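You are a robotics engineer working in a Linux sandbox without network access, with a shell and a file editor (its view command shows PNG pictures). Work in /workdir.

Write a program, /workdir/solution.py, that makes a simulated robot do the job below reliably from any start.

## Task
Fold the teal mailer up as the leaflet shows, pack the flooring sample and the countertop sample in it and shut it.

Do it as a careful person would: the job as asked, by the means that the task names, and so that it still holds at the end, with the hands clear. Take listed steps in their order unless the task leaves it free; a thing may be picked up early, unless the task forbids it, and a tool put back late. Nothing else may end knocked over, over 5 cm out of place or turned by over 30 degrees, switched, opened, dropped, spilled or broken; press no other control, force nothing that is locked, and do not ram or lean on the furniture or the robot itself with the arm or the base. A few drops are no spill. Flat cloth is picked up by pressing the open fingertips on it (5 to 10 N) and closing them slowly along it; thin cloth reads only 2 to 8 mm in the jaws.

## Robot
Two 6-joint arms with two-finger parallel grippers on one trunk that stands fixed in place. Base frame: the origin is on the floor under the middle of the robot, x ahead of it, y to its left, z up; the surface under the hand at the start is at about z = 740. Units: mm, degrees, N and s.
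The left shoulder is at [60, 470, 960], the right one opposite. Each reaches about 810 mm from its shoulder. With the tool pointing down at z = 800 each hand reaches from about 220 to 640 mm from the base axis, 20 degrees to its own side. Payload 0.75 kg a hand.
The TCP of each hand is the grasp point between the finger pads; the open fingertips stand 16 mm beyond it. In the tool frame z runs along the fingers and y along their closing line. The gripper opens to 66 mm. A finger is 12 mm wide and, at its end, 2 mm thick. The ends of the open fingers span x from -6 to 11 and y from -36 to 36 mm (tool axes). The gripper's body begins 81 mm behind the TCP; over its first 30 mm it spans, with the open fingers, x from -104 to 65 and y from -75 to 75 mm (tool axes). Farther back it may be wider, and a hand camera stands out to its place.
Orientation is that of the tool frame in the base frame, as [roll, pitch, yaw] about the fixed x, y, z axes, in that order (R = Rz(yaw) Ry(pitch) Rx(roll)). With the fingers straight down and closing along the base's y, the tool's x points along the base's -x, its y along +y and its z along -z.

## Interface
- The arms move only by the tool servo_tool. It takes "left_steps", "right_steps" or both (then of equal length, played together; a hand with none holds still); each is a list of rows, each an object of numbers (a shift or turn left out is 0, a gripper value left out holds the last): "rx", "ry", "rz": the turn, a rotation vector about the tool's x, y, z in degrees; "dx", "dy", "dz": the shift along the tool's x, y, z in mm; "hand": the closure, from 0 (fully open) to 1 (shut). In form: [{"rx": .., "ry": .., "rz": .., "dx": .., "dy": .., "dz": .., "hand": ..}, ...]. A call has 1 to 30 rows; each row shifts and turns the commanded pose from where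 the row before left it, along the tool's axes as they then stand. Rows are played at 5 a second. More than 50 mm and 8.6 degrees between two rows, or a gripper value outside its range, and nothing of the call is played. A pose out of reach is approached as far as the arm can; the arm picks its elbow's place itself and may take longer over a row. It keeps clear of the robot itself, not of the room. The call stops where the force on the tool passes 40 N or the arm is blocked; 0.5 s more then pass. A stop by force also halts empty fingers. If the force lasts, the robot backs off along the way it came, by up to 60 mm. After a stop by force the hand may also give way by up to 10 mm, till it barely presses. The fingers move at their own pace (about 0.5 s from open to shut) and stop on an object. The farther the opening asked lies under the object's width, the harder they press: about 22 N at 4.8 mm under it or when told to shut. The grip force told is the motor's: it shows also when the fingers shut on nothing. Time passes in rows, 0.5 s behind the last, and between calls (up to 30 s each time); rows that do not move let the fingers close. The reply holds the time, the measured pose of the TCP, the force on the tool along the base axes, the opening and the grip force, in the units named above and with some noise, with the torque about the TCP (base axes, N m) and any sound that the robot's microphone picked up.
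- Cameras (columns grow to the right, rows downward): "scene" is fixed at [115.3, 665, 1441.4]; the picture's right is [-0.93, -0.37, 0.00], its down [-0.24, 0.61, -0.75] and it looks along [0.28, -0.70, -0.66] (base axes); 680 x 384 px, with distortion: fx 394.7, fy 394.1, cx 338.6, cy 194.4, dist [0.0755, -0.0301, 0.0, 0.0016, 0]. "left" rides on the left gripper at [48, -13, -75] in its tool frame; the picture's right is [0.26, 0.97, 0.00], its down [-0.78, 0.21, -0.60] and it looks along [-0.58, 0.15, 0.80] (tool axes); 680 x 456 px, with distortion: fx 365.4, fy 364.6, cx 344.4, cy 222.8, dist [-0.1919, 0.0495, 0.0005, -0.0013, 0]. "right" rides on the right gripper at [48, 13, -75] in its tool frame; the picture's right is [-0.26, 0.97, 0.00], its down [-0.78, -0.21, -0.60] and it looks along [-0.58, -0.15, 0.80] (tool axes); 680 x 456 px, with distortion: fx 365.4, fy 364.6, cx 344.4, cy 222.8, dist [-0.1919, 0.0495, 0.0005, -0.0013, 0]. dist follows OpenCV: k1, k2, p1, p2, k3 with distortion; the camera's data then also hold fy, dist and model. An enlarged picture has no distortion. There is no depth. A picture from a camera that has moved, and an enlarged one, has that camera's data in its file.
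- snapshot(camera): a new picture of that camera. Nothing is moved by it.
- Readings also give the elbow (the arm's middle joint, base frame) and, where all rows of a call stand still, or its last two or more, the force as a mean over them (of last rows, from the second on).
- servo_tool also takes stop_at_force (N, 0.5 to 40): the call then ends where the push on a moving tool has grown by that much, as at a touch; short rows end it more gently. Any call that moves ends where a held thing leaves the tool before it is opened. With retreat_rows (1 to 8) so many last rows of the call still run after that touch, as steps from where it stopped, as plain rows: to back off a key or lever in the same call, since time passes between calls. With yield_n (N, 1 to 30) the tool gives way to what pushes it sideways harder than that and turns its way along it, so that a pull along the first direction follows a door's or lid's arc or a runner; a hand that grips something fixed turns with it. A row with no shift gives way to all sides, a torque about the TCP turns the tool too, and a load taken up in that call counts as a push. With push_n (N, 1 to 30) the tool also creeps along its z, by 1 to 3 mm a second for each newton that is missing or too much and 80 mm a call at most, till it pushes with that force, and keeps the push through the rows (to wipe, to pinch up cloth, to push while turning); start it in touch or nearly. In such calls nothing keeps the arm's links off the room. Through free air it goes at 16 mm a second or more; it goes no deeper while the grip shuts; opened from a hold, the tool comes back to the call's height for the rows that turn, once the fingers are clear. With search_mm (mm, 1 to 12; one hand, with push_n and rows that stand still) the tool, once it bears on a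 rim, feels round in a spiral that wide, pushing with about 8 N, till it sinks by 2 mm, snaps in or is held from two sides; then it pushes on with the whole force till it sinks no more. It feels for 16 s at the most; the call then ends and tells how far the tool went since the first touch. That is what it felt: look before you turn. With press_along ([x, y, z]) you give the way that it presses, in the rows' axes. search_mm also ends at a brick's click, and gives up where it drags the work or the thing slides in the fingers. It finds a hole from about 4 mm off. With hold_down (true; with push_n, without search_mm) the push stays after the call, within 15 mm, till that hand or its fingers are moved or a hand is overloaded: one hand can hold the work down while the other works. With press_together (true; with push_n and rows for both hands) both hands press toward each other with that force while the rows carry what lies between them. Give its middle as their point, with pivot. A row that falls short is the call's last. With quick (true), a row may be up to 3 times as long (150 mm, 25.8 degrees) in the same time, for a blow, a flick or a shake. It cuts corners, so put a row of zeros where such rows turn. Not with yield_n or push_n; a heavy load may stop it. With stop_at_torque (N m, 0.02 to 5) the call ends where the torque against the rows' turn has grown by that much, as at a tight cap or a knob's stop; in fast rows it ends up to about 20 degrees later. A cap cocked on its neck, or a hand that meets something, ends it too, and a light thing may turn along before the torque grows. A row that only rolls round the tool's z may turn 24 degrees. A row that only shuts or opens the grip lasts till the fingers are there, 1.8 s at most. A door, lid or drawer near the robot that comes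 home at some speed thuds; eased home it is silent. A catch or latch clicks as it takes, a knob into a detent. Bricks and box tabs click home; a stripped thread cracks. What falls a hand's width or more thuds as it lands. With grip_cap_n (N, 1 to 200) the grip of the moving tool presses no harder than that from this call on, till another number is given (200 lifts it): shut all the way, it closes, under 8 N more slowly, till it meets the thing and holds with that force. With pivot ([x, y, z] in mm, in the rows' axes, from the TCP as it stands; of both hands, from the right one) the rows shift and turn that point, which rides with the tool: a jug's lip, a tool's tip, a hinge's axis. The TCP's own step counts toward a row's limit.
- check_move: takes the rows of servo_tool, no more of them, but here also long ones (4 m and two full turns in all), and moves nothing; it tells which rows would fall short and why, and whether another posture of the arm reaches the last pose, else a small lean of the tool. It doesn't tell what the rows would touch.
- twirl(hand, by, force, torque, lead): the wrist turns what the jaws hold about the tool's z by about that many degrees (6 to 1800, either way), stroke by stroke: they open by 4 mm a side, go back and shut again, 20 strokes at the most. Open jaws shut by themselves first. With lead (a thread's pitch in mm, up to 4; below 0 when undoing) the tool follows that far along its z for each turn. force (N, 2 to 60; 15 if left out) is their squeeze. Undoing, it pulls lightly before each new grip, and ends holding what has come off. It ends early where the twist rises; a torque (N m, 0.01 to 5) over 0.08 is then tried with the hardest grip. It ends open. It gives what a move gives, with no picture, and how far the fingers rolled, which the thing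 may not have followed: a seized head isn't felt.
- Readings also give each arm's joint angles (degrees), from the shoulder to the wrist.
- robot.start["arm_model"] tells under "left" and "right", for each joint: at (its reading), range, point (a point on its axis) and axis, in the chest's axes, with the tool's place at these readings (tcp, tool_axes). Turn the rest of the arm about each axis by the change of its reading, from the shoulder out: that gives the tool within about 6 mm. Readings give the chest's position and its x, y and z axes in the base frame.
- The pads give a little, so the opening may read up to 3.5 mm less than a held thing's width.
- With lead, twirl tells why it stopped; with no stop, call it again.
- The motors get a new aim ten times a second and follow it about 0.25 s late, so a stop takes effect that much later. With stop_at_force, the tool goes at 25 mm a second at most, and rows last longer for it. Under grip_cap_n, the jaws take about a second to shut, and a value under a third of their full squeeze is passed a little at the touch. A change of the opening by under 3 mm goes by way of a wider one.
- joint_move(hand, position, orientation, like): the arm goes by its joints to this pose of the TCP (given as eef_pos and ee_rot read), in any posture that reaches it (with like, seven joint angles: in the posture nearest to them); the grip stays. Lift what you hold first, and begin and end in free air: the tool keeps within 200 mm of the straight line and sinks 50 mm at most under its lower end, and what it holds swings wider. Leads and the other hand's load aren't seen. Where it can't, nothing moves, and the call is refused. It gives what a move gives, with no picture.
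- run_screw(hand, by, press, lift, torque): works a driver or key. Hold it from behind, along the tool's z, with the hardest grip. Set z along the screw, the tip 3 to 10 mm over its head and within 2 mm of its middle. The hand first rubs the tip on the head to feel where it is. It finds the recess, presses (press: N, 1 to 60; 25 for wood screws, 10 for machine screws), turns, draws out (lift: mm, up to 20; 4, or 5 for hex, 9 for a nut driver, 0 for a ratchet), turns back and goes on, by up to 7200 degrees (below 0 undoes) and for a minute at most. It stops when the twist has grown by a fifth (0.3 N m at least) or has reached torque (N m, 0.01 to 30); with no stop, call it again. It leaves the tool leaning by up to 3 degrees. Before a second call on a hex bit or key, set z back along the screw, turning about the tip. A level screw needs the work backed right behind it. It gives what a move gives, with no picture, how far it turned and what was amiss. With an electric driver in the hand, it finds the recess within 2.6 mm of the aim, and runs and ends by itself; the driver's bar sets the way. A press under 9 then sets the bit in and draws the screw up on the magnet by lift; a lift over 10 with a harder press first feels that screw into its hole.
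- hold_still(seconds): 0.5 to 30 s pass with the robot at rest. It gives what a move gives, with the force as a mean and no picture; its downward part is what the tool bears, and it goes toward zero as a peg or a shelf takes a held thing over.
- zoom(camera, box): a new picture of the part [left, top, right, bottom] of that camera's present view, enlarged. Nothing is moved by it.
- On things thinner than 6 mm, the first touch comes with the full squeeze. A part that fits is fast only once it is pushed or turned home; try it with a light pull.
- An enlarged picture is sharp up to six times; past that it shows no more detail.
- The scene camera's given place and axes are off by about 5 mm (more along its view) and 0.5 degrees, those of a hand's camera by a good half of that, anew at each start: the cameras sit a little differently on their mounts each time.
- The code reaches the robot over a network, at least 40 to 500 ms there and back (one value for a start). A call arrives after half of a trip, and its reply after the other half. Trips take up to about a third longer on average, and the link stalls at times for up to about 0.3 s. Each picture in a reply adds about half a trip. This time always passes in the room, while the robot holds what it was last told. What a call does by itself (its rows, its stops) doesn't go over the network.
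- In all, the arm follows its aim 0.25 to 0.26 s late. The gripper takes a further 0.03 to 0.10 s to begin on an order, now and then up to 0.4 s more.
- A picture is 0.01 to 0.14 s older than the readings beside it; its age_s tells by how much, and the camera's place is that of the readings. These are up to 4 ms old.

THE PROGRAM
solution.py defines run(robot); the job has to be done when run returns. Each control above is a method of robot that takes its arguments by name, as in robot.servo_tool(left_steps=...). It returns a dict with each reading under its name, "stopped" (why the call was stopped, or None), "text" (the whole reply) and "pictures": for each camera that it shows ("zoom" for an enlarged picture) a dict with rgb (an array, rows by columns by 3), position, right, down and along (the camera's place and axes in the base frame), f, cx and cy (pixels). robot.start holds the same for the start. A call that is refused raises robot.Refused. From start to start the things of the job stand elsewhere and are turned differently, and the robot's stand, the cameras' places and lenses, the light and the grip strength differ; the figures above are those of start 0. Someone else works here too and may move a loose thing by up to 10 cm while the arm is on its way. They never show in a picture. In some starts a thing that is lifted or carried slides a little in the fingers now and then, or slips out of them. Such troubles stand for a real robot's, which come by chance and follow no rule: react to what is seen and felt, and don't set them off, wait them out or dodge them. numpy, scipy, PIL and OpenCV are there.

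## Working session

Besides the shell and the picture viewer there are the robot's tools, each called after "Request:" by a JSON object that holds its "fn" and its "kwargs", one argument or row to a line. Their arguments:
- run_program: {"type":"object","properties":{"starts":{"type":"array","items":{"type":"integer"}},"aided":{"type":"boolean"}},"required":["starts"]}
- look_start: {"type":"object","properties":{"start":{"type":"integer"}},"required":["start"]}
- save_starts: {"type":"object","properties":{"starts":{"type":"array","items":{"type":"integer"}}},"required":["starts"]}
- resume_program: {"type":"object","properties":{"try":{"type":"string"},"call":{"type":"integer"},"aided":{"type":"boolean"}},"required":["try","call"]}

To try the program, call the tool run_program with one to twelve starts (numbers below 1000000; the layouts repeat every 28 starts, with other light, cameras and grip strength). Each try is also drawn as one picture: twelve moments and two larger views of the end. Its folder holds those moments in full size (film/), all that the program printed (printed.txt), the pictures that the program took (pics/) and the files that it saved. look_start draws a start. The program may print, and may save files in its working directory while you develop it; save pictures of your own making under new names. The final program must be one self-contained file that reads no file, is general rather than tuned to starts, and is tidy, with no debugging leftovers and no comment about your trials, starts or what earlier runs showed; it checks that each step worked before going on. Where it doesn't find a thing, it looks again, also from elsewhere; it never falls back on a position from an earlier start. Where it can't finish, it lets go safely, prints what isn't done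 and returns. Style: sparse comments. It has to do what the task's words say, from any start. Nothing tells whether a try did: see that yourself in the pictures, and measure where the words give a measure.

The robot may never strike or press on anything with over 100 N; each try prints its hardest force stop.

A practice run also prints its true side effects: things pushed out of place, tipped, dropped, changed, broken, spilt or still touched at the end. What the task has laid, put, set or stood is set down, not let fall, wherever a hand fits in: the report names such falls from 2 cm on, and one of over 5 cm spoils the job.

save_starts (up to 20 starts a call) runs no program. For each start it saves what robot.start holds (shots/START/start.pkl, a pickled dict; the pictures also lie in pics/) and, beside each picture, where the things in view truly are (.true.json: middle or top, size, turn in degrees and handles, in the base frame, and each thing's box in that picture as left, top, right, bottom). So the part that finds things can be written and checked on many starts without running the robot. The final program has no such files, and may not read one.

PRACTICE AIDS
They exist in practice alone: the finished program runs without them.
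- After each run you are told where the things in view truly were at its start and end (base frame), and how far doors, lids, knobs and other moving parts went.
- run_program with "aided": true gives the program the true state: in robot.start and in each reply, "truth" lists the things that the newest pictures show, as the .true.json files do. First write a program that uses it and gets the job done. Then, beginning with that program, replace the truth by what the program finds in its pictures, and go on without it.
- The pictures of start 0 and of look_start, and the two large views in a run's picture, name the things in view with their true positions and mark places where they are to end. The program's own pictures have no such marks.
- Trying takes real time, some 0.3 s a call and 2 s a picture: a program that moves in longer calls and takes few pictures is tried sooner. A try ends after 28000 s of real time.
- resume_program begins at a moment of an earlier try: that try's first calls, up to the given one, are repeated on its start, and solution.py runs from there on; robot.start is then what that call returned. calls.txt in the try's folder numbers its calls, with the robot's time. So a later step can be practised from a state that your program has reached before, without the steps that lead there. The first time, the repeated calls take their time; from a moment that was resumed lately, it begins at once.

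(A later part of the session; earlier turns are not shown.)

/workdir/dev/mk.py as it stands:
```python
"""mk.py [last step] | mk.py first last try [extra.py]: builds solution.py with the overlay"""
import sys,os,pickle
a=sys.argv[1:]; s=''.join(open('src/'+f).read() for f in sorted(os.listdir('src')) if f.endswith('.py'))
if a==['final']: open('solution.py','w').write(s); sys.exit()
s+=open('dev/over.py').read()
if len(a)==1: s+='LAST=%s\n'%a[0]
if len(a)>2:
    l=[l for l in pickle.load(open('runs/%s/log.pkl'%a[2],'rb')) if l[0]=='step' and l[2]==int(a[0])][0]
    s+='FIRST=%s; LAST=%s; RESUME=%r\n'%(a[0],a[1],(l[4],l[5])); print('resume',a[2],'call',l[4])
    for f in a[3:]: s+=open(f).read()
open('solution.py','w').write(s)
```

```bash
cd /workdir; sed -n 471,900p src/d_job.py
```

```text
            gaps = (*range(29, 13, -1), *np.arange(13, 5.9, -.5))
            arms.go(side, *[at(94 - g, np.interp(g, (6, 30), (12, 10)), 0, g) for g in gaps], step=3, rest=2)
            wall = np.r_[arm.point[:2], arm.goal[2]]
            arms.go(side, *[(wall - .3 * k * UP, None, 6 + .3 * k) for k in range(20)])
            if 'click' in arms.heard:
                break
            arms.go(side, at(64, 10, 0, 30))
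        rim = np.r_[wall[:2], TABLE + 67]
        arms.go(side, (wall, None, 20), (rim + 14 * UP,), step=12)
        for inward in (2, 5):
            spot = rim - inward * side * self.u
            arms.go(side, (spot + 10 * UP, None, 0))
            arms.settle(side, 2)
            arms.go(side, *[(spot, None, None, -force * UP) for force in (0, 4, 10, 15, 19)], rest=4)
            arms.go(side, (spot + 2 * UP, None, None, FREE), (spot + 14 * UP,))
        arms.go(side, (rim + 32 * UP,))

    def look_at_side(self, side, *expected):
        self.arms[side].tip = TIP
        self.arms.go(side, (self.at(side * 115, -55, 150), self.along(0), OPENING, FREE), swing=7, rest=1)
        chain = [(name, side) for name in ('outer', 'rim', 'inner')]
        shapes = [expected, (0, 0, 0), (0, 0, 10), (86, 94, 86)] + [(a, b, b) for a in (30, 50, 70) for b in (5, 30, 55)]
        self.look([dict(zip(chain, angles)) for angles in shapes])
        return [self.angle(crease) for crease in chain]

    def fold_side(self, side):
        """The other hand holds the mailer throughout."""
        for _ in range(5):
            try:
                if self.angle(('outer', side)) < 20:
                    self.lift_side(side)
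                    if self.look_at_side(side, 48, 0, 12)[0] < 20:
                        self.pry(('inner', side), 0, 1, 9)
                        continue
                self.arms.heard = ''
                self.roll_side(side)
            except Failed:
                self.withdraw(side)
            outer, rim, inner = self.look_at_side(side, 86, 94, 86)
            if 'click' in self.arms.heard and outer > 75 and rim + inner > 150:
                self.state = bent(self.state, {(name, side): 90 for name in ('front ear', 'back ear', 'outer', 'rim', 'inner')})
                return
        raise Failed(f'could not lock the {NAME[side]} side wall')

    def fold_right_side(self):
        self.ease_back_wall(5)
        self.fold_side(RIGHT)

    def fold_left_side(self):
        self.until('take hold of the right wall', lambda: self.hold_upright(RIGHT, 90, 5))
        self.arms.release(LEFT, 26, 90)
        self.rest(LEFT, out=300)
        self.carry(RIGHT, FOR_SIDE[LEFT])
        self.arms.press(RIGHT, 16)
        self.look()
        self.fold_side(LEFT)
        self.rest(LEFT)
        self.carry(RIGHT, FOR_LID)
        self.arms.release(RIGHT, 26, 90)
        self.rest(RIGHT)
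        self.look()

    # ------------------------------------------------------------ samples

    def grasp(self, shape, state):
        """Takes a sample from the table across its width; gives the hand."""
        side = RIGHT if state[1] < 0 else LEFT
        arm = self.arms[side]
        arm.tip = TIP
        spot = lambda: np.r_[state[:2], TABLE + 8]
        ways = [frame(-UP, np.array([*cs(state[5] + half), 0])) for half in (0, 180)]
        axes = min(ways, key=lambda a: abs(arm.joints(spot(), a, np.array([40, 30, 70, 0, 60, 0.0]))[5] - 20))
        if state[0] < NEAR:
            length, width = axes[:, 0], axes[:, 1]
            axes = turn(np.cross(UP, 30 * length[0] * length + 10 * width[0] * width)) @ axes
        self.arms.go(side, (spot() - 100 * axes[:, 2] + 40 * axes[:, 0], axes, OPENING, FREE), swing=7, rest=2)
        seen = self.fit_sample(shape, self.view(side), state, .5)
        if seen is not None:
            axes, state = rot(UP, seen[5] - state[5]) @ axes, seen
            self.arms.go(side, (spot() + 60 * UP, axes), (spot() + 25 * UP,))
            self.arms.settle(side, 2)
            seen = self.fit_sample(shape, self.view(side), state, .15)
        if seen is None or np.linalg.norm(seen[:2] - state[:2]) > 6:
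            raise Failed(f'the {shape.name} was moved')
        self.close_on(side, shape, spot())
        return side

    def close_on(self, side, shape, point):
        self.arms.go(side, (point,), step=8)
        if self.arms[side].point[2] > point[2] + 5:
            raise Failed(f'a finger came down on the {shape.name}')
        self.arms.grip(side)
        self.holds(side, shape)

    def holds(self, side, shape):
        if abs(self.arms[side].gap + 1 - shape.width) > 4:
            raise Failed(f'the {shape.name} is not in the fingers')

    def set_down(self, side, shape, spot):
        """Lowers the held sample till it rests, with its underside at about that spot, and lets go."""
        self.arms.settle(side, 2)
        self.holds(side, shape)
        self.arms.go(side, (spot + 14 * UP,), step=8)
        self.arms.land([side], 2)
        self.holds(side, shape)
        self.arms.release(side, shape.width + 7, 100)

    def park(self, side, shape):
        """Lays the held sample lengthwise beside the working area."""
        arm, blank_edges = self.arms[side], MAILER.edges(self.state, UP)[0]
        spots = [sided(side, x, WORK_WIDTH + shape.width / 2 + 5, TABLE) for x in range(300, 500, 10)]
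        crowded = lambda p: (np.abs(blank_edges - p)[:, :2] < (shape.length / 2 + 10, shape.width / 2 + 15)).all(1).any()
        spot = min(spots, key=lambda p: abs(p[0] - arm.goal[0]) + 1000 * crowded(p))
        heading = np.degrees(np.arctan2(arm.axes[1, 0], arm.axes[0, 0]))
        self.arms.go(side, (arm.goal + 20 * UP,), (spot + 28 * UP, rot(UP, -wrap(heading, 180)) @ arm.axes), step=15)
        self.set_down(side, shape, spot)
        self.samples[shape.name] = np.r_[spot, 0, 0, 0]

    def lay_in(self, side, shape, height):
        self.arms.go(side, (self.arms[side].goal + 25 * UP,), step=15)
        self.arms.go(side, (self.at(side * 200, -10, 33), self.across(side, 0)), step=25)
        self.holds(side, shape)
        self.look()
        self.arms.go(side, (self.at(side * 180, 0, 95), self.across(side, 0)), (self.at(0, 3, 95),), step=20)
        self.set_down(side, shape, self.at(0, 3, height))

    def find_leaning(self, side, shape, height):
        """The state of a sample that has slipped and leans on a side wall, inside or outside, else None."""
        views = [self.peer(side, self.at(side * u, 0, 0), 185) for u in (55, 125)]
        solid, fits = Solid(shape), []
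        shifts = np.array([self.way(u, v) for u, v, _ in grid(12, 28, 4)])
        for rise, wall, ground in ((side, 85, height), (-side, 95, 0)):
            for tilt in range(1, 76, 8):
                c, s = cs(tilt)
                beyond = shape.length / 2 - min(shape.length, (68 - ground) / s)
                middle = self.at(side * wall + rise * c * beyond, 0, ground + s * shape.length / 2)
                state = search(solid, views, np.r_[middle, 0, -rise * tilt, self.state[5]], shifts, (0,), 5)
                fits.append(track(solid, views, state, np.array([4, 4, 2, 0, 3, 2]), (6, 4, 3)))
        fit = max(fits, key=lambda f: f.hits * f.share)
        return fit.state if fit.hits > 50 and fit.share > .75 and abs(fit.state[4]) > 14 else None

    def lay_flat(self, side, shape, state, height):
        """Takes a leaning sample by its middle, stands its lower end in the mailer and lowers it about that."""
        def at(tilt, up=0):
            c, s = cs(tilt)
            return self.at(np.sign(state[4]) * (shape.length / 2 * (1 - c) + 8 * s), 3, height + shape.length / 2 * s + 8 * c + up)

        middle, tilt = state[:3] + Shape.base(state)[:3, 2] * 8, abs(state[4])
        axes = rot(UP, state[5] - self.state[5]) @ self.across(side, 0)
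        self.arms.go(side, (np.r_[middle[:2], TABLE + 150], axes), (np.r_[middle[:2], TABLE + 112],), swing=7)
        self.arms.settle(side, 2)
        self.close_on(side, shape, middle - 3 * UP)
        lift = 80 - height if abs((middle - self.at(0, 0, 0)) @ self.u) > 90 else 8
        self.arms.go(side, (np.r_[middle[:2], at(tilt, lift)[2]],), (at(tilt, lift), self.across(side, 0)), step=15)
        self.arms.go(side, *[(at(t, -2),) for t in np.linspace(tilt, 0, 9)], step=8)
        self.set_down(side, shape, self.at(0, 3, height))

    def locate(self, shape, home):
        state = self.samples.pop(shape.name, None)
        return self.find_sample(shape, home) if state is None else state

    def make_room(self):
        """Moves aside the samples that lie where the blank will be swung."""
        for home, shape in SAMPLES.items():
            for _ in range(5):
                state = self.locate(shape, home)
                if np.abs(shape.edges(state, UP)[0][:, 1]).min() > WORK_WIDTH:
                    self.samples[shape.name] = state
                    break
                try:
                    self.park(self.grasp(shape, state), shape)
                except Failed:
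                    self.withdraw(LEFT, RIGHT)
            else:
                raise Failed(f'could not move the {shape.name} aside')
            self.rest(LEFT, RIGHT)
        self.look()

    def filling(self, side):
        """Feels how high the mailer is filled."""
        self.arms.go(side, (self.at(0, 3, 130), self.across(side, 0), 0), (self.at(0, 3, 50),), step=20, swing=7)
        height = 60
        while self.arms[side].point[2] - TABLE < height - 2:
            height = self.arms[side].point[2] - TABLE
            self.arms.land([side], 2)
        self.arms.lift(side, height=130)
        self.rest(side)
        return height

    def pack_sample(self, shape, side, height):
        carried = False

        def action():
            nonlocal side, carried
            if carried:
                state = self.find_leaning(side, shape, height)
                if state is not None:
                    return self.lay_flat(side, shape, state, height)
                if self.filling(side) > height + shape.height / 2:
                    return
            self.bring(FOR_LID, 20)
            state = self.locate(shape, side)
            if state[0] < NEAR:
                self.park(self.grasp(shape, state), shape)
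                state = self.locate(shape, side)
            side, carried = self.grasp(shape, state), True
            self.lay_in(side, shape, height)

        self.until(f'pack the {shape.name}', action, tries=7)

    def pack(self):
        height = 3
        for side, shape in SAMPLES.items():
            self.pack_sample(shape, side, height)
            self.rest(LEFT, RIGHT)
            height += shape.height

    # ------------------------------------------------------------ lid

    def lid_axes(self, angle):
        """The way out along the lid and its inner normal, at an angle from upright toward shut."""
        c, s = cs(angle)
        return c * UP - s * self.v, -c * self.v - s * UP

    def on_lid(self, angle, u, out, inward=0):
        along, normal = self.lid_axes(angle)
        return self.at(u, HALF_DEPTH + WALL * cs(self.angle('back'))[0], 66.5) + out * along + inward * normal

    def swing_lid(self, end, sprung, slant=72, clearance=75):
        """Pinches the tuck flap from the side, brings the lid and the flap to two angles and lets them spring back."""
        self.arms[RIGHT].tip = TIP
        c, s = cs(slant)

        def at(angle, bend, back=0):
            along = self.lid_axes(angle + bend)[0]
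            axes = frame(-c * along - s * self.u, along)
            return self.on_lid(angle, 52, LID) + 36 * along - back * axes[:, 2], axes

        start = lambda: (self.angle('back') + self.angle('lid') - 90, self.angle('tuck'))
        self.arms.go(RIGHT, (*at(*start(), clearance), OPENING, FREE), swing=7, rest=1)
        self.still_there()
        self.arms.go(RIGHT, at(*start()))
        self.arms.pinch(RIGHT)
        self.arms.go(RIGHT, *[at(*angles) for angles in np.linspace(start(), end, 9)], step=6, swing=4)
        self.arms.wait(6)
        self.arms.go(RIGHT, *[at(*angles) for angles in np.linspace(end, sprung, 4)], (*at(*sprung), 30), at(*sprung),
                     at(*sprung, 75), step=15)
        self.state = bent(self.state, {'lid': -8, 'tuck': sprung[1]})

    def look_at_lid(self, lid, tuck):
        """Looks at the lid and its flaps from both sides, given the angles expected."""
        self.stand_back(LEFT, RIGHT)
        self.look(anywhere('lid', lid, -50, 90), anywhere('tuck', tuck, 0, 90),
                  *[anywhere(('wing', side), self.angle(('wing', side)), -20, 100) for side in NAME])

    def fold_tuck(self):
        def action():
            self.bring(FOR_LID, 20)
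            self.hold_front(LEFT, 10, 20)
            self.swing_lid((-5, 112), (-5, 67))
            self.arms.release(LEFT)

        def done():
            self.look_at_lid(-8, 62)
            return self.angle('tuck') > 48

        self.until('fold the tuck flap', action, done)

    def sweep_wing(self, side):
        """Sweeps a wing round to the lid's inside and pinches its crease."""
        self.arms[side].tip = TIP
        along, (c, s) = self.lid_axes(-5)[0], cs(60)
        axes = frame(-c * along - s * side * self.u, along)
        lid = self.angle('back') + self.angle('lid') - 90

        # The lid gives way under the first push, so the finger's arc leads it; then it keeps off the wing's edge.
        def at(t, gap=OPENING, back=0):
            u, inward = np.interp(t, (35, 75, 150, 171), (42, 37, 36, 33)) * np.array(cs(t))
            angle, out = np.interp(t, (50, 85, 135), (lid + 13, lid + 8, -5)), np.interp(t, (35, 75), (45, 52))
            return self.on_lid(angle, side * (81.8 + u), out, inward + 2 - gap / 2) - back * axes[:, 2], axes, gap

        self.arms.go(side, (*at(-55, back=70), FREE), at(-55), swing=7)
        # The jaws stay wide till the other finger has passed behind the lid.
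        self.arms.go(side, *map(at, range(-30, 121, 15)), step=6)
        self.arms.go(side, at(135, 42), at(150, 24), at(163, 15), at(171, 10), step=4, rest=25)
        if self.arms[side].gap > 18:
            raise Failed('the wing jammed between the fingers')
        self.arms.go(side, at(160, 22), at(140, 38), at(120, 52), at(100, 62), at(85, back=70), step=15)

    def fold_wing(self, side):
        def action():
            self.bring(FOR_LID, 20)
            self.hold_front(-side, 10, 20)
            self.sweep_wing(side)
            self.arms.release(-side)
            self.state = bent(self.state, {('wing', side): 100})
            self.look_at_lid(-8, self.angle('tuck'))
            if self.angle(('wing', side)) < 85:
                raise Failed('the wing sprang back')

        self.until(f'fold the {NAME[side]} wing', action, tries=6)

    def hold_rim(self):
        """Holds the mailer down by the top of its left wall, clear of the lid."""
        arm = self.arms[LEFT]
        arm.tip = TIP
        self.arms.go(LEFT, (self.at(-130, -5, 110), self.along(0, -50), 0, FREE), swing=7, rest=1)
        self.still_there()
        self.arms.go(LEFT, (self.at(-88, -5, 76), self.along(0, -50)), step=15)
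        self.arms.settle(LEFT)
        self.arms.land([LEFT], 18, 2)
        self.arms.calm(LEFT)
        if arm.point[2] < TABLE + 62:
            raise Failed('the finger missed the wall')

    def push_lid_shut(self):
        """One open hand: its far finger brings the lid down, its near one steers the tuck flap in."""
        self.arms[RIGHT].tip = TIP
        hinge = HALF_DEPTH + WALL * cs(self.angle('back'))[0]

        def at(ahead, z, gap=OPENING, down=0, lean=22):
            """A waypoint that has the near fingertip that far ahead of the lid's crease."""
            return self.at(-12, hinge - ahead + gap / 2, z), self.across(LEFT, -lean), gap, -down * UP

        def arc(t, radius):
            return at(radius * cs(t)[1], 66.5 + radius * cs(t)[0], lean=np.interp(t, (0, 40), (31, 22)))

        self.arms.go(RIGHT, at(43, 230, lean=31), at(-7, 222, lean=31), arc(-10, 140), arc(-10, 130))
        self.arms.go(RIGHT, *[arc(t, 125) for t in range(0, 51, 10)], step=5)
        self.arms.settle(RIGHT, 2)
        self.arms.go(RIGHT, at(94, 129, 52, 2), at(91.5, 116, 46, 3), step=2.5)
        self.arms.settle(RIGHT, 2, 1.5)
        # The tuck flap stays pinched against the lid till its tip is well below the front wall's top.
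        self.arms.go(RIGHT, at(97, 103, 51.5, 6), at(101, 90.5, 61.5, 9), at(104.5, 84, down=10), at(110, 80, down=9), step=1.2)
        self.arms.go(RIGHT, at(119, 77, down=7), at(132, 75, down=5), step=3)
        self.arms.land([RIGHT], 9, 2)
        self.arms.wait(8)

    def square_up(self):
        """Presses the front and back walls upright between the two hands, which draws the lid home."""
        def at(side, out, z, force=0):
            return self.at(side * 35, side * (HALF_DEPTH + out), z), self.across(side, 20), 0, -side * force * self.v

        self.arms.together({side: [at(side, 18, 120)] for side in NAME}, swing=7, rest=1)
        self.still_there()
        self.arms.together({side: [at(side, 18, 100), at(side, 18, 57)] for side in NAME}, step=15)
        self.arms.together({side: [at(side, 10, 57), at(side, 3, 57, 12)] for side in NAME}, step=1.5, rest=25)
        self.arms.together({side: [at(side, 5, 57), at(side, 18, 57), at(side, 18, 120)] for side in NAME}, step=12)

    def is_shut(self):
        self.look_at_lid(95, 85)
        return self.angle('back') + self.angle('lid') > 174

    def reopen(self):
        """Pulls the lid back up when its flaps have missed, and creases them anew."""
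        def action():
            self.bring(FOR_LID, 30)
            self.hold_rim()
            self.state = bent(self.state, {'tuck': 42})
            self.swing_lid((-27, 42), (-12, 42), 90, 50)
            self.arms.lift(LEFT, height=140)

        def done():
            self.look_at_lid(-8, 42)
            return self.angle('lid') < 6

        if self.angle('lid') > 6:
            self.until('open the lid again', action, done)
        self.fold_tuck()
        for side in NAME:
            self.fold_wing(side)

    def shut(self):
        pushed = False

        def action():
            nonlocal pushed
            if self.angle('lid') < 72 and (pushed or self.angle('lid') > 6):
                self.reopen()
                pushed = False
            self.bring(FOR_LID, 20)
            self.hold_rim()
            pushed = True
            self.push_lid_shut()
            self.arms.lift(RIGHT, LEFT, height=140)
            if self.is_shut():
                self.square_up()

        self.until('shut the lid', action, self.is_shut, 5)

    def steps(self):
        return [('finding the mailer', self.calibrate),
                ('making room', self.make_room),
                ('right back ear', lambda: self.fold_back_ear(RIGHT)),
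                ('left back ear', lambda: self.fold_back_ear(LEFT)),
                ('front wall', self.fold_front),
                ('right front ear', lambda: self.fold_front_ear(RIGHT)),
                ('left front ear', lambda: self.fold_front_ear(LEFT)),
                ('prying the right side flap', lambda: self.pry_side(RIGHT)),
                ('prying the left side flap', lambda: self.pry_side(LEFT)),
                ('back wall', self.raise_back_wall),
                ('leaning the lid back', self.lean_lid_back),
                ('right side wall', self.fold_right_side),
                ('left side wall', self.fold_left_side),
                ('packing the samples', self.pack),
                ('tuck flap', self.fold_tuck),
                ('right wing', lambda: self.fold_wing(RIGHT)),
                ('left wing', lambda: self.fold_wing(LEFT)),
                ('shutting the lid', self.shut)]


def run(robot):
    job = Job(robot)
    steps = job.steps()
    for number, (_, step) in enumerate(steps):
        try:
            step()
        except Failed as why:
            with suppress(Failed):
                job.withdraw(LEFT, RIGHT)
            print(f'Stopped: {why}. Not done:', ', '.join(name for name, _ in steps[number:]))
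            return
    print('The mailer is folded, packed and shut.')
```

```bash
cd /workdir; python3 dev/mk.py; timeout 500 python3 dev/dry2.py 2>&1 | tail -15; python3 dev/mk.py final; python3 -m pyflakes solution.py 2>&1 | head; wc -l solution.py
```

```text
front wall ..188 106s hands=33@fold:1143
right front ear ..205 55s rplate=11@sweep_front_ear:1192 lplate=13@hold_front:1056
left front ear ..216 38s rplate=13@hold_front:1056 lplate=11@sweep_front_ear:1192
prying the right side flap ..241 36s 
prying the left side flap ..266 36s 
back wall ..282 39s rplate=13@hold_front:1056 lplate=8@action:1243 llim2=10@haul_back_wall:1227
leaning the lid back ..287 23s rreach=17@lean_lid_back:1266 lplate=10@lean_lid_back:1265
right side wall ..319 90s lplate=17@ease_back_wall:1254 hands=14@roll_side:1315
left side wall ..361 116s hands=15@roll_side:1315
packing the samples ..404 77s 
tuck flap ..419 50s 
right wing ..431 42s 
left wing ..443 42s 
shutting the lid ..481 87s 
real 12 t 1095
python3.13: No module named pyflakes
1740 solution.py
```

Request:
{"fn": "run_program", "kwargs": {
  "starts": [100,101,102,103,104,105,106,107,108,109,110,111],
  "aided": false
}}

```text
start 100: the program ran to its end; ended at 1798 s after 928 calls; force stops 0; side effects: none; picture: runs/094_start100/film.png
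truly, at the start (base frame, mm): teal mailer middle [311.0, 49.0, 741.0], turned -59.0 degrees; flooring sample middle [427.0, -344.0, 748.0], turned 152.0 degrees; teal mailer inside top [315.0, 51.0, 743.0], turned -59.0 degrees; countertop sample middle [309.0, 287.0, 748.0], turned 102.0 degrees; teal mailer right front ear middle [296.0, -95.0, 741.0], turned to -0.0 degrees (shut 90.0, open 0.0); teal mailer left back ear middle [327.0, 193.0, 741.0], turned to 0.0 degrees (shut 90.0, open 0.0); teal mailer front wall middle [235.0, 3.0, 741.0], turned to 0.0 degrees (shut 90.0, open 0.0); teal mailer right outer wall middle [376.0, -59.0, 741.0], turned to -0.0 degrees (shut 90.0, open 0.0); teal mailer left outer wall middle [246.0, 157.0, 741.0], turned to -0.0 degrees (shut 90.0, open 0.0); teal mailer right wall top middle [395.0, -90.0, 741.0], turned to 0.0 degrees (shut 90.0, open 0.0); teal mailer back wall middle [388.0, 95.0, 741.0], turned to -0.0 degrees (shut 90.0, open 0.0); teal mailer left wall top middle [228.0, 188.0, 741.0], turned to 0.0 degrees (shut 90.0, open 0.0); teal mailer left lid wing middle [408.0, 231.0, 741.0], turned to 0.0 degrees (shut 90.0, open 0.0); teal mailer right inner wall middle [413.0, -120.0, 741.0], turned to 0.0 degrees (shut 90.0, open 0.0); teal mailer left inner wall middle [210.0, 218.0, 741.0], turned to 0.0 degrees (shut 90.0, open 0.0); teal mailer lid middle [463.0, 140.0, 741.0], turned to -0.0 degrees (shut 90.0, open 0.0)
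truly, at the end (base frame, mm): teal mailer middle [347.0, 0.0, 741.0], turned -98.0 degrees; teal mailer right wall top middle [335.0, -90.0, 807.0], turned to 90.4 degrees (shut 90.0, open 0.0); teal mailer left wall top middle [359.0, 89.0, 806.0], turned to 91.6 degrees (shut 90.0, open 0.0); model steps middle [295.0, 535.0, 748.0], turned -90.0 degrees; teal mailer right outer wall middle [335.0, -93.0, 774.0], turned to 89.6 degrees (shut 90.0, open 0.0); teal mailer right inner wall middle [336.0, -86.0, 774.0], turned to 89.0 degrees (shut 90.0, open 0.0); teal mailer right lid wing middle [338.0, -78.0, 780.0], turned to 99.1 degrees (shut 90.0, open 0.0); teal mailer left outer wall middle [360.0, 93.0, 774.0], turned to 89.6 degrees (shut 90.0, open 0.0); teal mailer left front ear middle [328.0, 93.0, 773.0], turned to 89.5 degrees (shut 90.0, open 0.0); teal mailer left inner wall middle [359.0, 85.0, 774.0], turned to 87.8 degrees (shut 90.0, open 0.0); model bed middle [210.0, 515.0, 753.0], turned -90.0 degrees; teal mailer left lid wing middle [359.0, 77.0, 780.0], turned to 98.4 degrees (shut 90.0, open 0.0); model roof middle [425.0, 575.0, 763.0], turned -88.0 degrees; teal mailer lid middle [348.0, 0.0, 804.0], turned to 91.3 degrees (shut 90.0, open 0.0); model porch middle [285.0, 625.0, 758.0], turned -90.0 degrees; model sofa middle [205.0, 590.0, 752.0], turned -90.0 degrees
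truly, parts that move: teal mailer right front ear turns from 90 (shut) to 0 (open) degrees: -0 at the start, -66.5 to 172 on the way, 89.5 at the end; teal mailer left back ear turns from 90 (shut) to 0 (open) degrees: 0 at the start, 0 to 172 on the way, 89.5 at the end; teal mailer front wall turns from 90 (shut) to 0 (open) degrees: 0 at the start, 0 to 157.5 on the way, 89.3 at the end; teal mailer right outer wall turns from 90 (shut) to 0 (open) degrees: -0 at the start, -0.2 to 90.9 on the way, 89.6 at the end; teal mailer left outer wall turns from 90 (shut) to 0 (open) degrees: -0 at the start, -0.2 to 91 on the way, 89.6 at the end; teal mailer right wall top turns from 90 (shut) to 0 (open) degrees: 0 at the start, -0.3 to 98.7 on the way, 90.4 at the end; teal mailer back wall turns from 90 (shut) to 0 (open) degrees: -0 at the start, -0.3 to 91.2 on the way, 91.1 at the end; teal mailer left wall top turns from 90 (shut) to 0 (open) degrees: 0 at the start, -0.4 to 93.6 on the way, 91.6 at the end
The mailer is folded, packed and shut.

start 101: the program ran to its end; ended at 1342 s after 747 calls; force stops 0; side effects: none; picture: runs/094_start101/film.png
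truly, at the start (base frame, mm): teal mailer middle [357.0, -156.0, 741.0], turned -59.0 degrees; flooring sample middle [280.0, -412.0, 748.0], turned 41.0 degrees; teal mailer inside top [360.0, -154.0, 743.0], turned -59.0 degrees; countertop sample middle [367.0, 248.0, 748.0], turned -45.0 degrees; teal mailer right inner wall middle [459.0, -325.0, 741.0], turned to 0.0 degrees (shut 90.0, open 0.0); teal mailer left back ear middle [372.0, -13.0, 741.0], turned to 0.0 degrees (shut 90.0, open 0.0); teal mailer right front ear middle [341.0, -300.0, 741.0], turned to -0.0 degrees (shut 90.0, open 0.0); teal mailer right wall top middle [441.0, -295.0, 741.0], turned to 0.0 degrees (shut 90.0, open 0.0); teal mailer left wall top middle [273.0, -18.0, 741.0], turned to 0.0 degrees (shut 90.0, open 0.0); teal mailer left outer wall middle [291.0, -49.0, 741.0], turned to -0.0 degrees (shut 90.0, open 0.0); teal mailer left lid wing middle [453.0, 26.0, 741.0], turned to 0.0 degrees (shut 90.0, open 0.0); teal mailer left inner wall middle [254.0, 12.0, 741.0], turned to 0.0 degrees (shut 90.0, open 0.0); teal mailer right outer wall middle [422.0, -264.0, 741.0], turned to -0.0 degrees (shut 90.0, open 0.0); teal mailer back wall middle [433.0, -110.0, 741.0], turned to -0.0 degrees (shut 90.0, open 0.0); teal mailer lid middle [508.0, -65.0, 741.0], turned to -0.0 degrees (shut 90.0, open 0.0); teal mailer left front ear middle [222.0, -104.0, 741.0], turned to -0.0 degrees (shut 90.0, open 0.0)
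truly, at the end (base frame, mm): teal mailer middle [345.0, -4.0, 741.0], turned -94.0 degrees; model steps middle [345.0, 385.0, 748.0], turned -90.0 degrees; model bed middle [260.0, 365.0, 753.0], turned -90.0 degrees; model porch middle [335.0, 475.0, 758.0], turned -90.0 degrees; model roof middle [475.0, 425.0, 763.0], turned -88.0 degrees; model sofa middle [255.0, 440.0, 752.0], turned -90.0 degrees; teal mailer left wall top middle [351.0, 86.0, 806.0], turned to 90.9 degrees (shut 90.0, open 0.0); teal mailer right wall top middle [339.0, -94.0, 807.0], turned to 89.5 degrees (shut 90.0, open 0.0); model tree middle [420.0, 550.0, 769.0], turned -90.0 degrees; teal mailer left outer wall middle [351.0, 89.0, 774.0], turned to 89.6 degrees (shut 90.0, open 0.0); model kitchen counter middle [255.0, 530.0, 756.0], turned -90.0 degrees; teal mailer right outer wall middle [339.0, -97.0, 774.0], turned to 89.6 degrees (shut 90.0, open 0.0); teal mailer left inner wall middle [351.0, 82.0, 774.0], turned to 88.5 degrees (shut 90.0, open 0.0); teal mailer left lid wing middle [353.0, 75.0, 781.0], turned to 97.4 degrees (shut 90.0, open 0.0); teal mailer right inner wall middle [339.0, -90.0, 775.0], turned to 89.9 degrees (shut 90.0, open 0.0); teal mailer right lid wing middle [343.0, -83.0, 781.0], turned to 96.2 degrees (shut 90.0, open 0.0)
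truly, parts that move: teal mailer right inner wall turns from 90 (shut) to 0 (open) degrees: 0 at the start, 0 to 109.5 on the way, 89.9 at the end; teal mailer left back ear turns from 90 (shut) to 0 (open) degrees: 0 at the start, 0 to 172 on the way, 89.5 at the end; teal mailer right front ear turns from 90 (shut) to 0 (open) degrees: -0 at the start, -44.4 to 172 on the way, 89.5 at the end; teal mailer right wall top turns from 90 (shut) to 0 (open) degrees: 0 at the start, -0.2 to 98.1 on the way, 89.5 at the end; teal mailer left wall top turns from 90 (shut) to 0 (open) degrees: 0 at the start, -0.3 to 93.7 on the way, 90.9 at the end; teal mailer left outer wall turns from 90 (shut) to 0 (open) degrees: -0 at the start, -0.2 to 90.8 on the way, 89.6 at the end; teal mailer left lid wing turns from 90 (shut) to 0 (open) degrees: 0 at the start, 0 to 168.1 on the way, 97.4 at the end; teal mailer left inner wall turns from 90 (shut) to 0 (open) degrees: 0 at the start, 0 to 110.1 on the way, 88.5 at the end
The mailer is folded, packed and shut.

start 102: the program ran to its end; ended at 1462 s after 734 calls; force stops 0; side effects: none; picture: runs/094_start102/film.png
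truly, at the start (base frame, mm): teal mailer middle [284.0, -19.0, 741.0], turned -60.0 degrees; flooring sample middle [427.0, -374.0, 748.0], turned 117.0 degrees; teal mailer inside top [287.0, -17.0, 743.0], turned -60.0 degrees; countertop sample middle [293.0, 401.0, 748.0], turned 93.0 degrees; teal mailer right outer wall middle [346.0, -128.0, 741.0], turned to -0.0 degrees (shut 90.0, open 0.0); teal mailer right wall top middle [364.0, -159.0, 741.0], turned to 0.0 degrees (shut 90.0, open 0.0); teal mailer right front ear middle [265.0, -162.0, 741.0], turned to -0.0 degrees (shut 90.0, open 0.0); teal mailer right inner wall middle [382.0, -190.0, 741.0], turned to 0.0 degrees (shut 90.0, open 0.0); teal mailer left back ear middle [303.0, 125.0, 741.0], turned to 0.0 degrees (shut 90.0, open 0.0); teal mailer right back ear middle [417.0, -75.0, 741.0], turned to 0.0 degrees (shut 90.0, open 0.0); teal mailer left lid wing middle [384.0, 161.0, 741.0], turned to 0.0 degrees (shut 90.0, open 0.0); teal mailer front wall middle [207.0, -63.0, 741.0], turned to 0.0 degrees (shut 90.0, open 0.0); teal mailer left outer wall middle [221.0, 91.0, 741.0], turned to -0.0 degrees (shut 90.0, open 0.0); teal mailer back wall middle [361.0, 26.0, 741.0], turned to -0.0 degrees (shut 90.0, open 0.0); teal mailer left wall top middle [203.0, 122.0, 741.0], turned to 0.0 degrees (shut 90.0, open 0.0); teal mailer lid middle [437.0, 69.0, 741.0], turned to -0.0 degrees (shut 90.0, open 0.0)
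truly, at the end (base frame, mm): teal mailer middle [348.0, -5.0, 741.0], turned -97.0 degrees; model steps middle [295.0, 485.0, 748.0], turned -90.0 degrees; teal mailer left wall top middle [359.0, 84.0, 806.0], turned to 91.6 degrees (shut 90.0, open 0.0); teal mailer right wall top middle [337.0, -95.0, 806.0], turned to 91.5 degrees (shut 90.0, open 0.0); model bed middle [210.0, 465.0, 753.0], turned -90.0 degrees; model roof middle [425.0, 525.0, 763.0], turned -88.0 degrees; teal mailer left outer wall middle [359.0, 87.0, 774.0], turned to 89.6 degrees (shut 90.0, open 0.0); teal mailer right outer wall middle [337.0, -98.0, 774.0], turned to 89.6 degrees (shut 90.0, open 0.0); teal mailer left inner wall middle [358.0, 80.0, 774.0], turned to 87.7 degrees (shut 90.0, open 0.0); teal mailer right inner wall middle [338.0, -91.0, 774.0], turned to 87.8 degrees (shut 90.0, open 0.0); teal mailer right lid wing middle [342.0, -84.0, 781.0], turned to 97.3 degrees (shut 90.0, open 0.0); teal mailer left lid wing middle [361.0, 71.0, 781.0], turned to 100.0 degrees (shut 90.0, open 0.0); model porch middle [285.0, 575.0, 758.0], turned -90.0 degrees; model sofa middle [205.0, 540.0, 752.0], turned -90.0 degrees; teal mailer lid middle [350.0, -6.0, 804.0], turned to 92.8 degrees (shut 90.0, open 0.0); model tree middle [370.0, 650.0, 769.0], turned -90.0 degrees
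truly, parts that move: teal mailer right outer wall turns from 90 (shut) to 0 (open) degrees: -0 at the start, -0.2 to 91 on the way, 89.6 at the end; teal mailer right wall top turns from 90 (shut) to 0 (open) degrees: 0 at the start, -0.3 to 97.8 on the way, 91.5 at the end; teal mailer right front ear turns from 90 (shut) to 0 (open) degrees: -0 at the start, -44.8 to 172 on the way, 89.5 at the end; teal mailer right inner wall turns from 90 (shut) to 0 (open) degrees: 0 at the start, 0 to 109.6 on the way, 87.8 at the end; teal mailer left back ear turns from 90 (shut) to 0 (open) degrees: 0 at the start, 0 to 172 on the way, 89.5 at the end; teal mailer right back ear turns from 90 (shut) to 0 (open) degrees: 0 at the start, 0 to 172 on the way, 89.5 at the end; teal mailer left lid wing turns from 90 (shut) to 0 (open) degrees: 0 at the start, 0 to 172 on the way, 100 at the end; teal mailer front wall turns from 90 (shut) to 0 (open) degrees: 0 at the start, 0 to 151.1 on the way, 91.2 at the end
The mailer is folded, packed and shut.

start 103: the program ran to its end; ended at 1989 s after 999 calls; force stops 0; side effects: none; picture: runs/094_start103/film.png
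truly, at the start (base frame, mm): teal mailer middle [255.0, -82.0, 741.0], turned -111.0 degrees; flooring sample middle [455.0, -344.0, 748.0], turned 153.0 degrees; teal mailer inside top [258.0, -84.0, 743.0], turned -111.0 degrees; countertop sample middle [350.0, 317.0, 748.0], turned 77.0 degrees; teal mailer right lid wing middle [381.0, -245.0, 741.0], turned to 0.0 degrees (shut 90.0, open 0.0); teal mailer right back ear middle [295.0, -221.0, 741.0], turned to 0.0 degrees (shut 90.0, open 0.0); teal mailer lid middle [419.0, -146.0, 741.0], turned to -0.0 degrees (shut 90.0, open 0.0); teal mailer back wall middle [338.0, -114.0, 741.0], turned to -0.0 degrees (shut 90.0, open 0.0); teal mailer tuck flap middle [497.0, -176.0, 741.0], turned to -0.0 degrees (shut 90.0, open 0.0); teal mailer left wall top middle [313.0, 69.0, 741.0], turned to 0.0 degrees (shut 90.0, open 0.0); teal mailer left outer wall middle [300.0, 35.0, 741.0], turned to -0.0 degrees (shut 90.0, open 0.0); teal mailer right outer wall middle [209.0, -200.0, 741.0], turned to -0.0 degrees (shut 90.0, open 0.0); teal mailer left inner wall middle [325.0, 102.0, 741.0], turned to 0.0 degrees (shut 90.0, open 0.0); teal mailer left front ear middle [214.0, 57.0, 741.0], turned to -0.0 degrees (shut 90.0, open 0.0); teal mailer right wall top middle [196.0, -233.0, 741.0], turned to 0.0 degrees (shut 90.0, open 0.0); teal mailer left lid wing middle [457.0, -47.0, 741.0], turned to 0.0 degrees (shut 90.0, open 0.0)
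truly, at the end (base frame, mm): teal mailer middle [357.0, -17.0, 741.0], turned -93.0 degrees; model steps middle [295.0, 435.0, 748.0], turned -90.0 degrees; model roof middle [425.0, 475.0, 763.0], turned -88.0 degrees; model bed middle [210.0, 415.0, 753.0], turned -90.0 degrees; teal mailer right wall top middle [352.0, -107.0, 807.0], turned to 84.9 degrees (shut 90.0, open 0.0); teal mailer right outer wall middle [352.0, -110.0, 774.0], turned to 89.6 degrees (shut 90.0, open 0.0); model porch middle [285.0, 525.0, 758.0], turned -90.0 degrees; teal mailer left wall top middle [362.0, 73.0, 807.0], turned to 84.7 degrees (shut 90.0, open 0.0); teal mailer right inner wall middle [352.0, -103.0, 775.0], turned to 94.4 degrees (shut 90.0, open 0.0); teal mailer right lid wing middle [355.0, -96.0, 781.0], turned to 97.1 degrees (shut 90.0, open 0.0); model sofa middle [205.0, 490.0, 752.0], turned -90.0 degrees; teal mailer left outer wall middle [363.0, 77.0, 774.0], turned to 89.6 degrees (shut 90.0, open 0.0); teal mailer left inner wall middle [362.0, 70.0, 775.0], turned to 94.6 degrees (shut 90.0, open 0.0); model tree middle [370.0, 600.0, 769.0], turned -90.0 degrees; model tree middle [450.0, 600.0, 769.0], turned -90.0 degrees; model bathtub middle [285.0, 600.0, 749.0], turned -90.0 degrees
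truly, parts that move: teal mailer right lid wing turns from 90 (shut) to 0 (open) degrees: 0 at the start, 0 to 167 on the way, 97.1 at the end; teal mailer right back ear turns from 90 (shut) to 0 (open) degrees: 0 at the start, 0 to 172 on the way, 89.5 at the end; teal mailer lid turns from 90 (shut) to 0 (open) degrees: -0 at the start, -61 to 98.9 on the way, 92.8 at the end; teal mailer back wall turns from 90 (shut) to 0 (open) degrees: -0 at the start, -0.2 to 92.4 on the way, 89.3 at the end; teal mailer tuck flap turns from 90 (shut) to 0 (open) degrees: -0 at the start, -3.5 to 109.1 on the way, 86.7 at the end; teal mailer left wall top turns from 90 (shut) to 0 (open) degrees: 0 at the start, -0.3 to 94.2 on the way, 84.7 at the end; teal mailer left outer wall turns from 90 (shut) to 0 (open) degrees: -0 at the start, -0.2 to 91.4 on the way, 89.6 at the end; teal mailer right outer wall turns from 90 (shut) to 0 (open) degrees: -0 at the start, -0.2 to 90.9 on the way, 89.6 at the end
The mailer is folded, packed and shut.

start 104: the program ran to its end; ended at 1381 s after 809 calls; force stops 0; side effects: none; picture: runs/094_start104/film.png
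truly, at the start (base frame, mm): teal mailer middle [323.0, -119.0, 741.0], turned -88.0 degrees; flooring sample middle [510.0, -439.0, 748.0], turned -96.0 degrees; teal mailer inside top [327.0, -119.0, 743.0], turned -88.0 degrees; countertop sample middle [374.0, 225.0, 748.0], turned -163.0 degrees; teal mailer right back ear middle [414.0, -231.0, 741.0], turned to 0.0 degrees (shut 90.0, open 0.0); teal mailer right lid wing middle [503.0, -219.0, 741.0], turned to 0.0 degrees (shut 90.0, open 0.0); teal mailer right inner wall middle [329.0, -316.0, 741.0], turned to 0.0 degrees (shut 90.0, open 0.0); teal mailer right wall top middle [328.0, -281.0, 741.0], turned to 0.0 degrees (shut 90.0, open 0.0); teal mailer right outer wall middle [327.0, -245.0, 741.0], turned to -0.0 degrees (shut 90.0, open 0.0); teal mailer left inner wall middle [316.0, 78.0, 741.0], turned to 0.0 degrees (shut 90.0, open 0.0); teal mailer left wall top middle [317.0, 42.0, 741.0], turned to 0.0 degrees (shut 90.0, open 0.0); teal mailer left outer wall middle [318.0, 7.0, 741.0], turned to -0.0 degrees (shut 90.0, open 0.0); teal mailer left back ear middle [406.0, -1.0, 741.0], turned to 0.0 degrees (shut 90.0, open 0.0); teal mailer lid middle [499.0, -113.0, 741.0], turned to -0.0 degrees (shut 90.0, open 0.0); teal mailer back wall middle [412.0, -116.0, 741.0], turned to -0.0 degrees (shut 90.0, open 0.0); teal mailer left front ear middle [231.0, -7.0, 741.0], turned to -0.0 degrees (shut 90.0, open 0.0)
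truly, at the end (base frame, mm): teal mailer middle [344.0, 0.0, 741.0], turned -94.0 degrees; model steps middle [295.0, 385.0, 748.0], turned -90.0 degrees; model roof middle [425.0, 425.0, 763.0], turned -88.0 degrees; model bed middle [210.0, 365.0, 753.0], turned -90.0 degrees; model porch middle [285.0, 475.0, 758.0], turned -90.0 degrees; model sofa middle [205.0, 440.0, 752.0], turned -90.0 degrees; teal mailer left wall top middle [350.0, 90.0, 806.0], turned to 92.1 degrees (shut 90.0, open 0.0); teal mailer right wall top middle [338.0, -90.0, 806.0], turned to 91.3 degrees (shut 90.0, open 0.0); model tree middle [370.0, 550.0, 769.0], turned -90.0 degrees; teal mailer left outer wall middle [350.0, 94.0, 774.0], turned to 89.6 degrees (shut 90.0, open 0.0); model tree middle [450.0, 550.0, 769.0], turned -90.0 degrees; teal mailer right outer wall middle [337.0, -93.0, 774.0], turned to 89.6 degrees (shut 90.0, open 0.0); teal mailer left inner wall middle [349.0, 86.0, 774.0], turned to 87.3 degrees (shut 90.0, open 0.0); model bathtub middle [285.0, 550.0, 749.0], turned -90.0 degrees; teal mailer left lid wing middle [352.0, 80.0, 781.0], turned to 93.8 degrees (shut 90.0, open 0.0); teal mailer right lid wing middle [341.0, -82.0, 781.0], turned to 89.6 degrees (shut 90.0, open 0.0)
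truly, parts that move: teal mailer right back ear turns from 90 (shut) to 0 (open) degrees: 0 at the start, 0 to 172 on the way, 89.5 at the end; teal mailer right lid wing turns from 90 (shut) to 0 (open) degrees: 0 at the start, 0 to 166.4 on the way, 89.6 at the end; teal mailer right inner wall turns from 90 (shut) to 0 (open) degrees: 0 at the start, 0 to 108.9 on the way, 88 at the end; teal mailer right wall top turns from 90 (shut) to 0 (open) degrees: 0 at the start, -0.3 to 98.2 on the way, 91.3 at the end; teal mailer right outer wall turns from 90 (shut) to 0 (open) degrees: -0 at the start, -0.2 to 90.8 on the way, 89.6 at the end; teal mailer left inner wall turns from 90 (shut) to 0 (open) degrees: 0 at the start, 0 to 109.4 on the way, 87.3 at the end; teal mailer left wall top turns from 90 (shut) to 0 (open) degrees: 0 at the start, -0.3 to 94.2 on the way, 92.1 at the end; teal mailer left outer wall turns from 90 (shut) to 0 (open) degrees: -0 at the start, -0.1 to 91 on the way, 89.6 at the end
The mailer is folded, packed and shut.

start 105: the program ran to its end; ended at 1923 s after 1065 calls; force stops 0; side effects: none; picture: runs/094_start105/film.png
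truly, at the start (base frame, mm): teal mailer middle [363.0, 26.0, 741.0], turned -122.0 degrees; flooring sample middle [488.0, -333.0, 748.0], turned -29.0 degrees; teal mailer inside top [367.0, 24.0, 743.0], turned -122.0 degrees; countertop sample middle [503.0, 323.0, 748.0], turned 45.0 degrees; teal mailer left outer wall middle [431.0, 132.0, 741.0], turned to -0.0 degrees (shut 90.0, open 0.0); teal mailer left front ear middle [351.0, 170.0, 741.0], turned to -0.0 degrees (shut 90.0, open 0.0); teal mailer left wall top middle [450.0, 162.0, 741.0], turned to 0.0 degrees (shut 90.0, open 0.0); teal mailer left inner wall middle [469.0, 192.0, 741.0], turned to 0.0 degrees (shut 90.0, open 0.0); teal mailer left back ear middle [499.0, 76.0, 741.0], turned to 0.0 degrees (shut 90.0, open 0.0); teal mailer front wall middle [288.0, 73.0, 741.0], turned to 0.0 degrees (shut 90.0, open 0.0); teal mailer right back ear middle [376.0, -118.0, 741.0], turned to 0.0 degrees (shut 90.0, open 0.0); teal mailer right outer wall middle [296.0, -81.0, 741.0], turned to -0.0 degrees (shut 90.0, open 0.0); teal mailer right wall top middle [277.0, -111.0, 741.0], turned to 0.0 degrees (shut 90.0, open 0.0); teal mailer right inner wall middle [258.0, -141.0, 741.0], turned to 0.0 degrees (shut 90.0, open 0.0); teal mailer back wall middle [439.0, -22.0, 741.0], turned to -0.0 degrees (shut 90.0, open 0.0); teal mailer right lid wing middle [456.0, -158.0, 741.0], turned to 0.0 degrees (shut 90.0, open 0.0)
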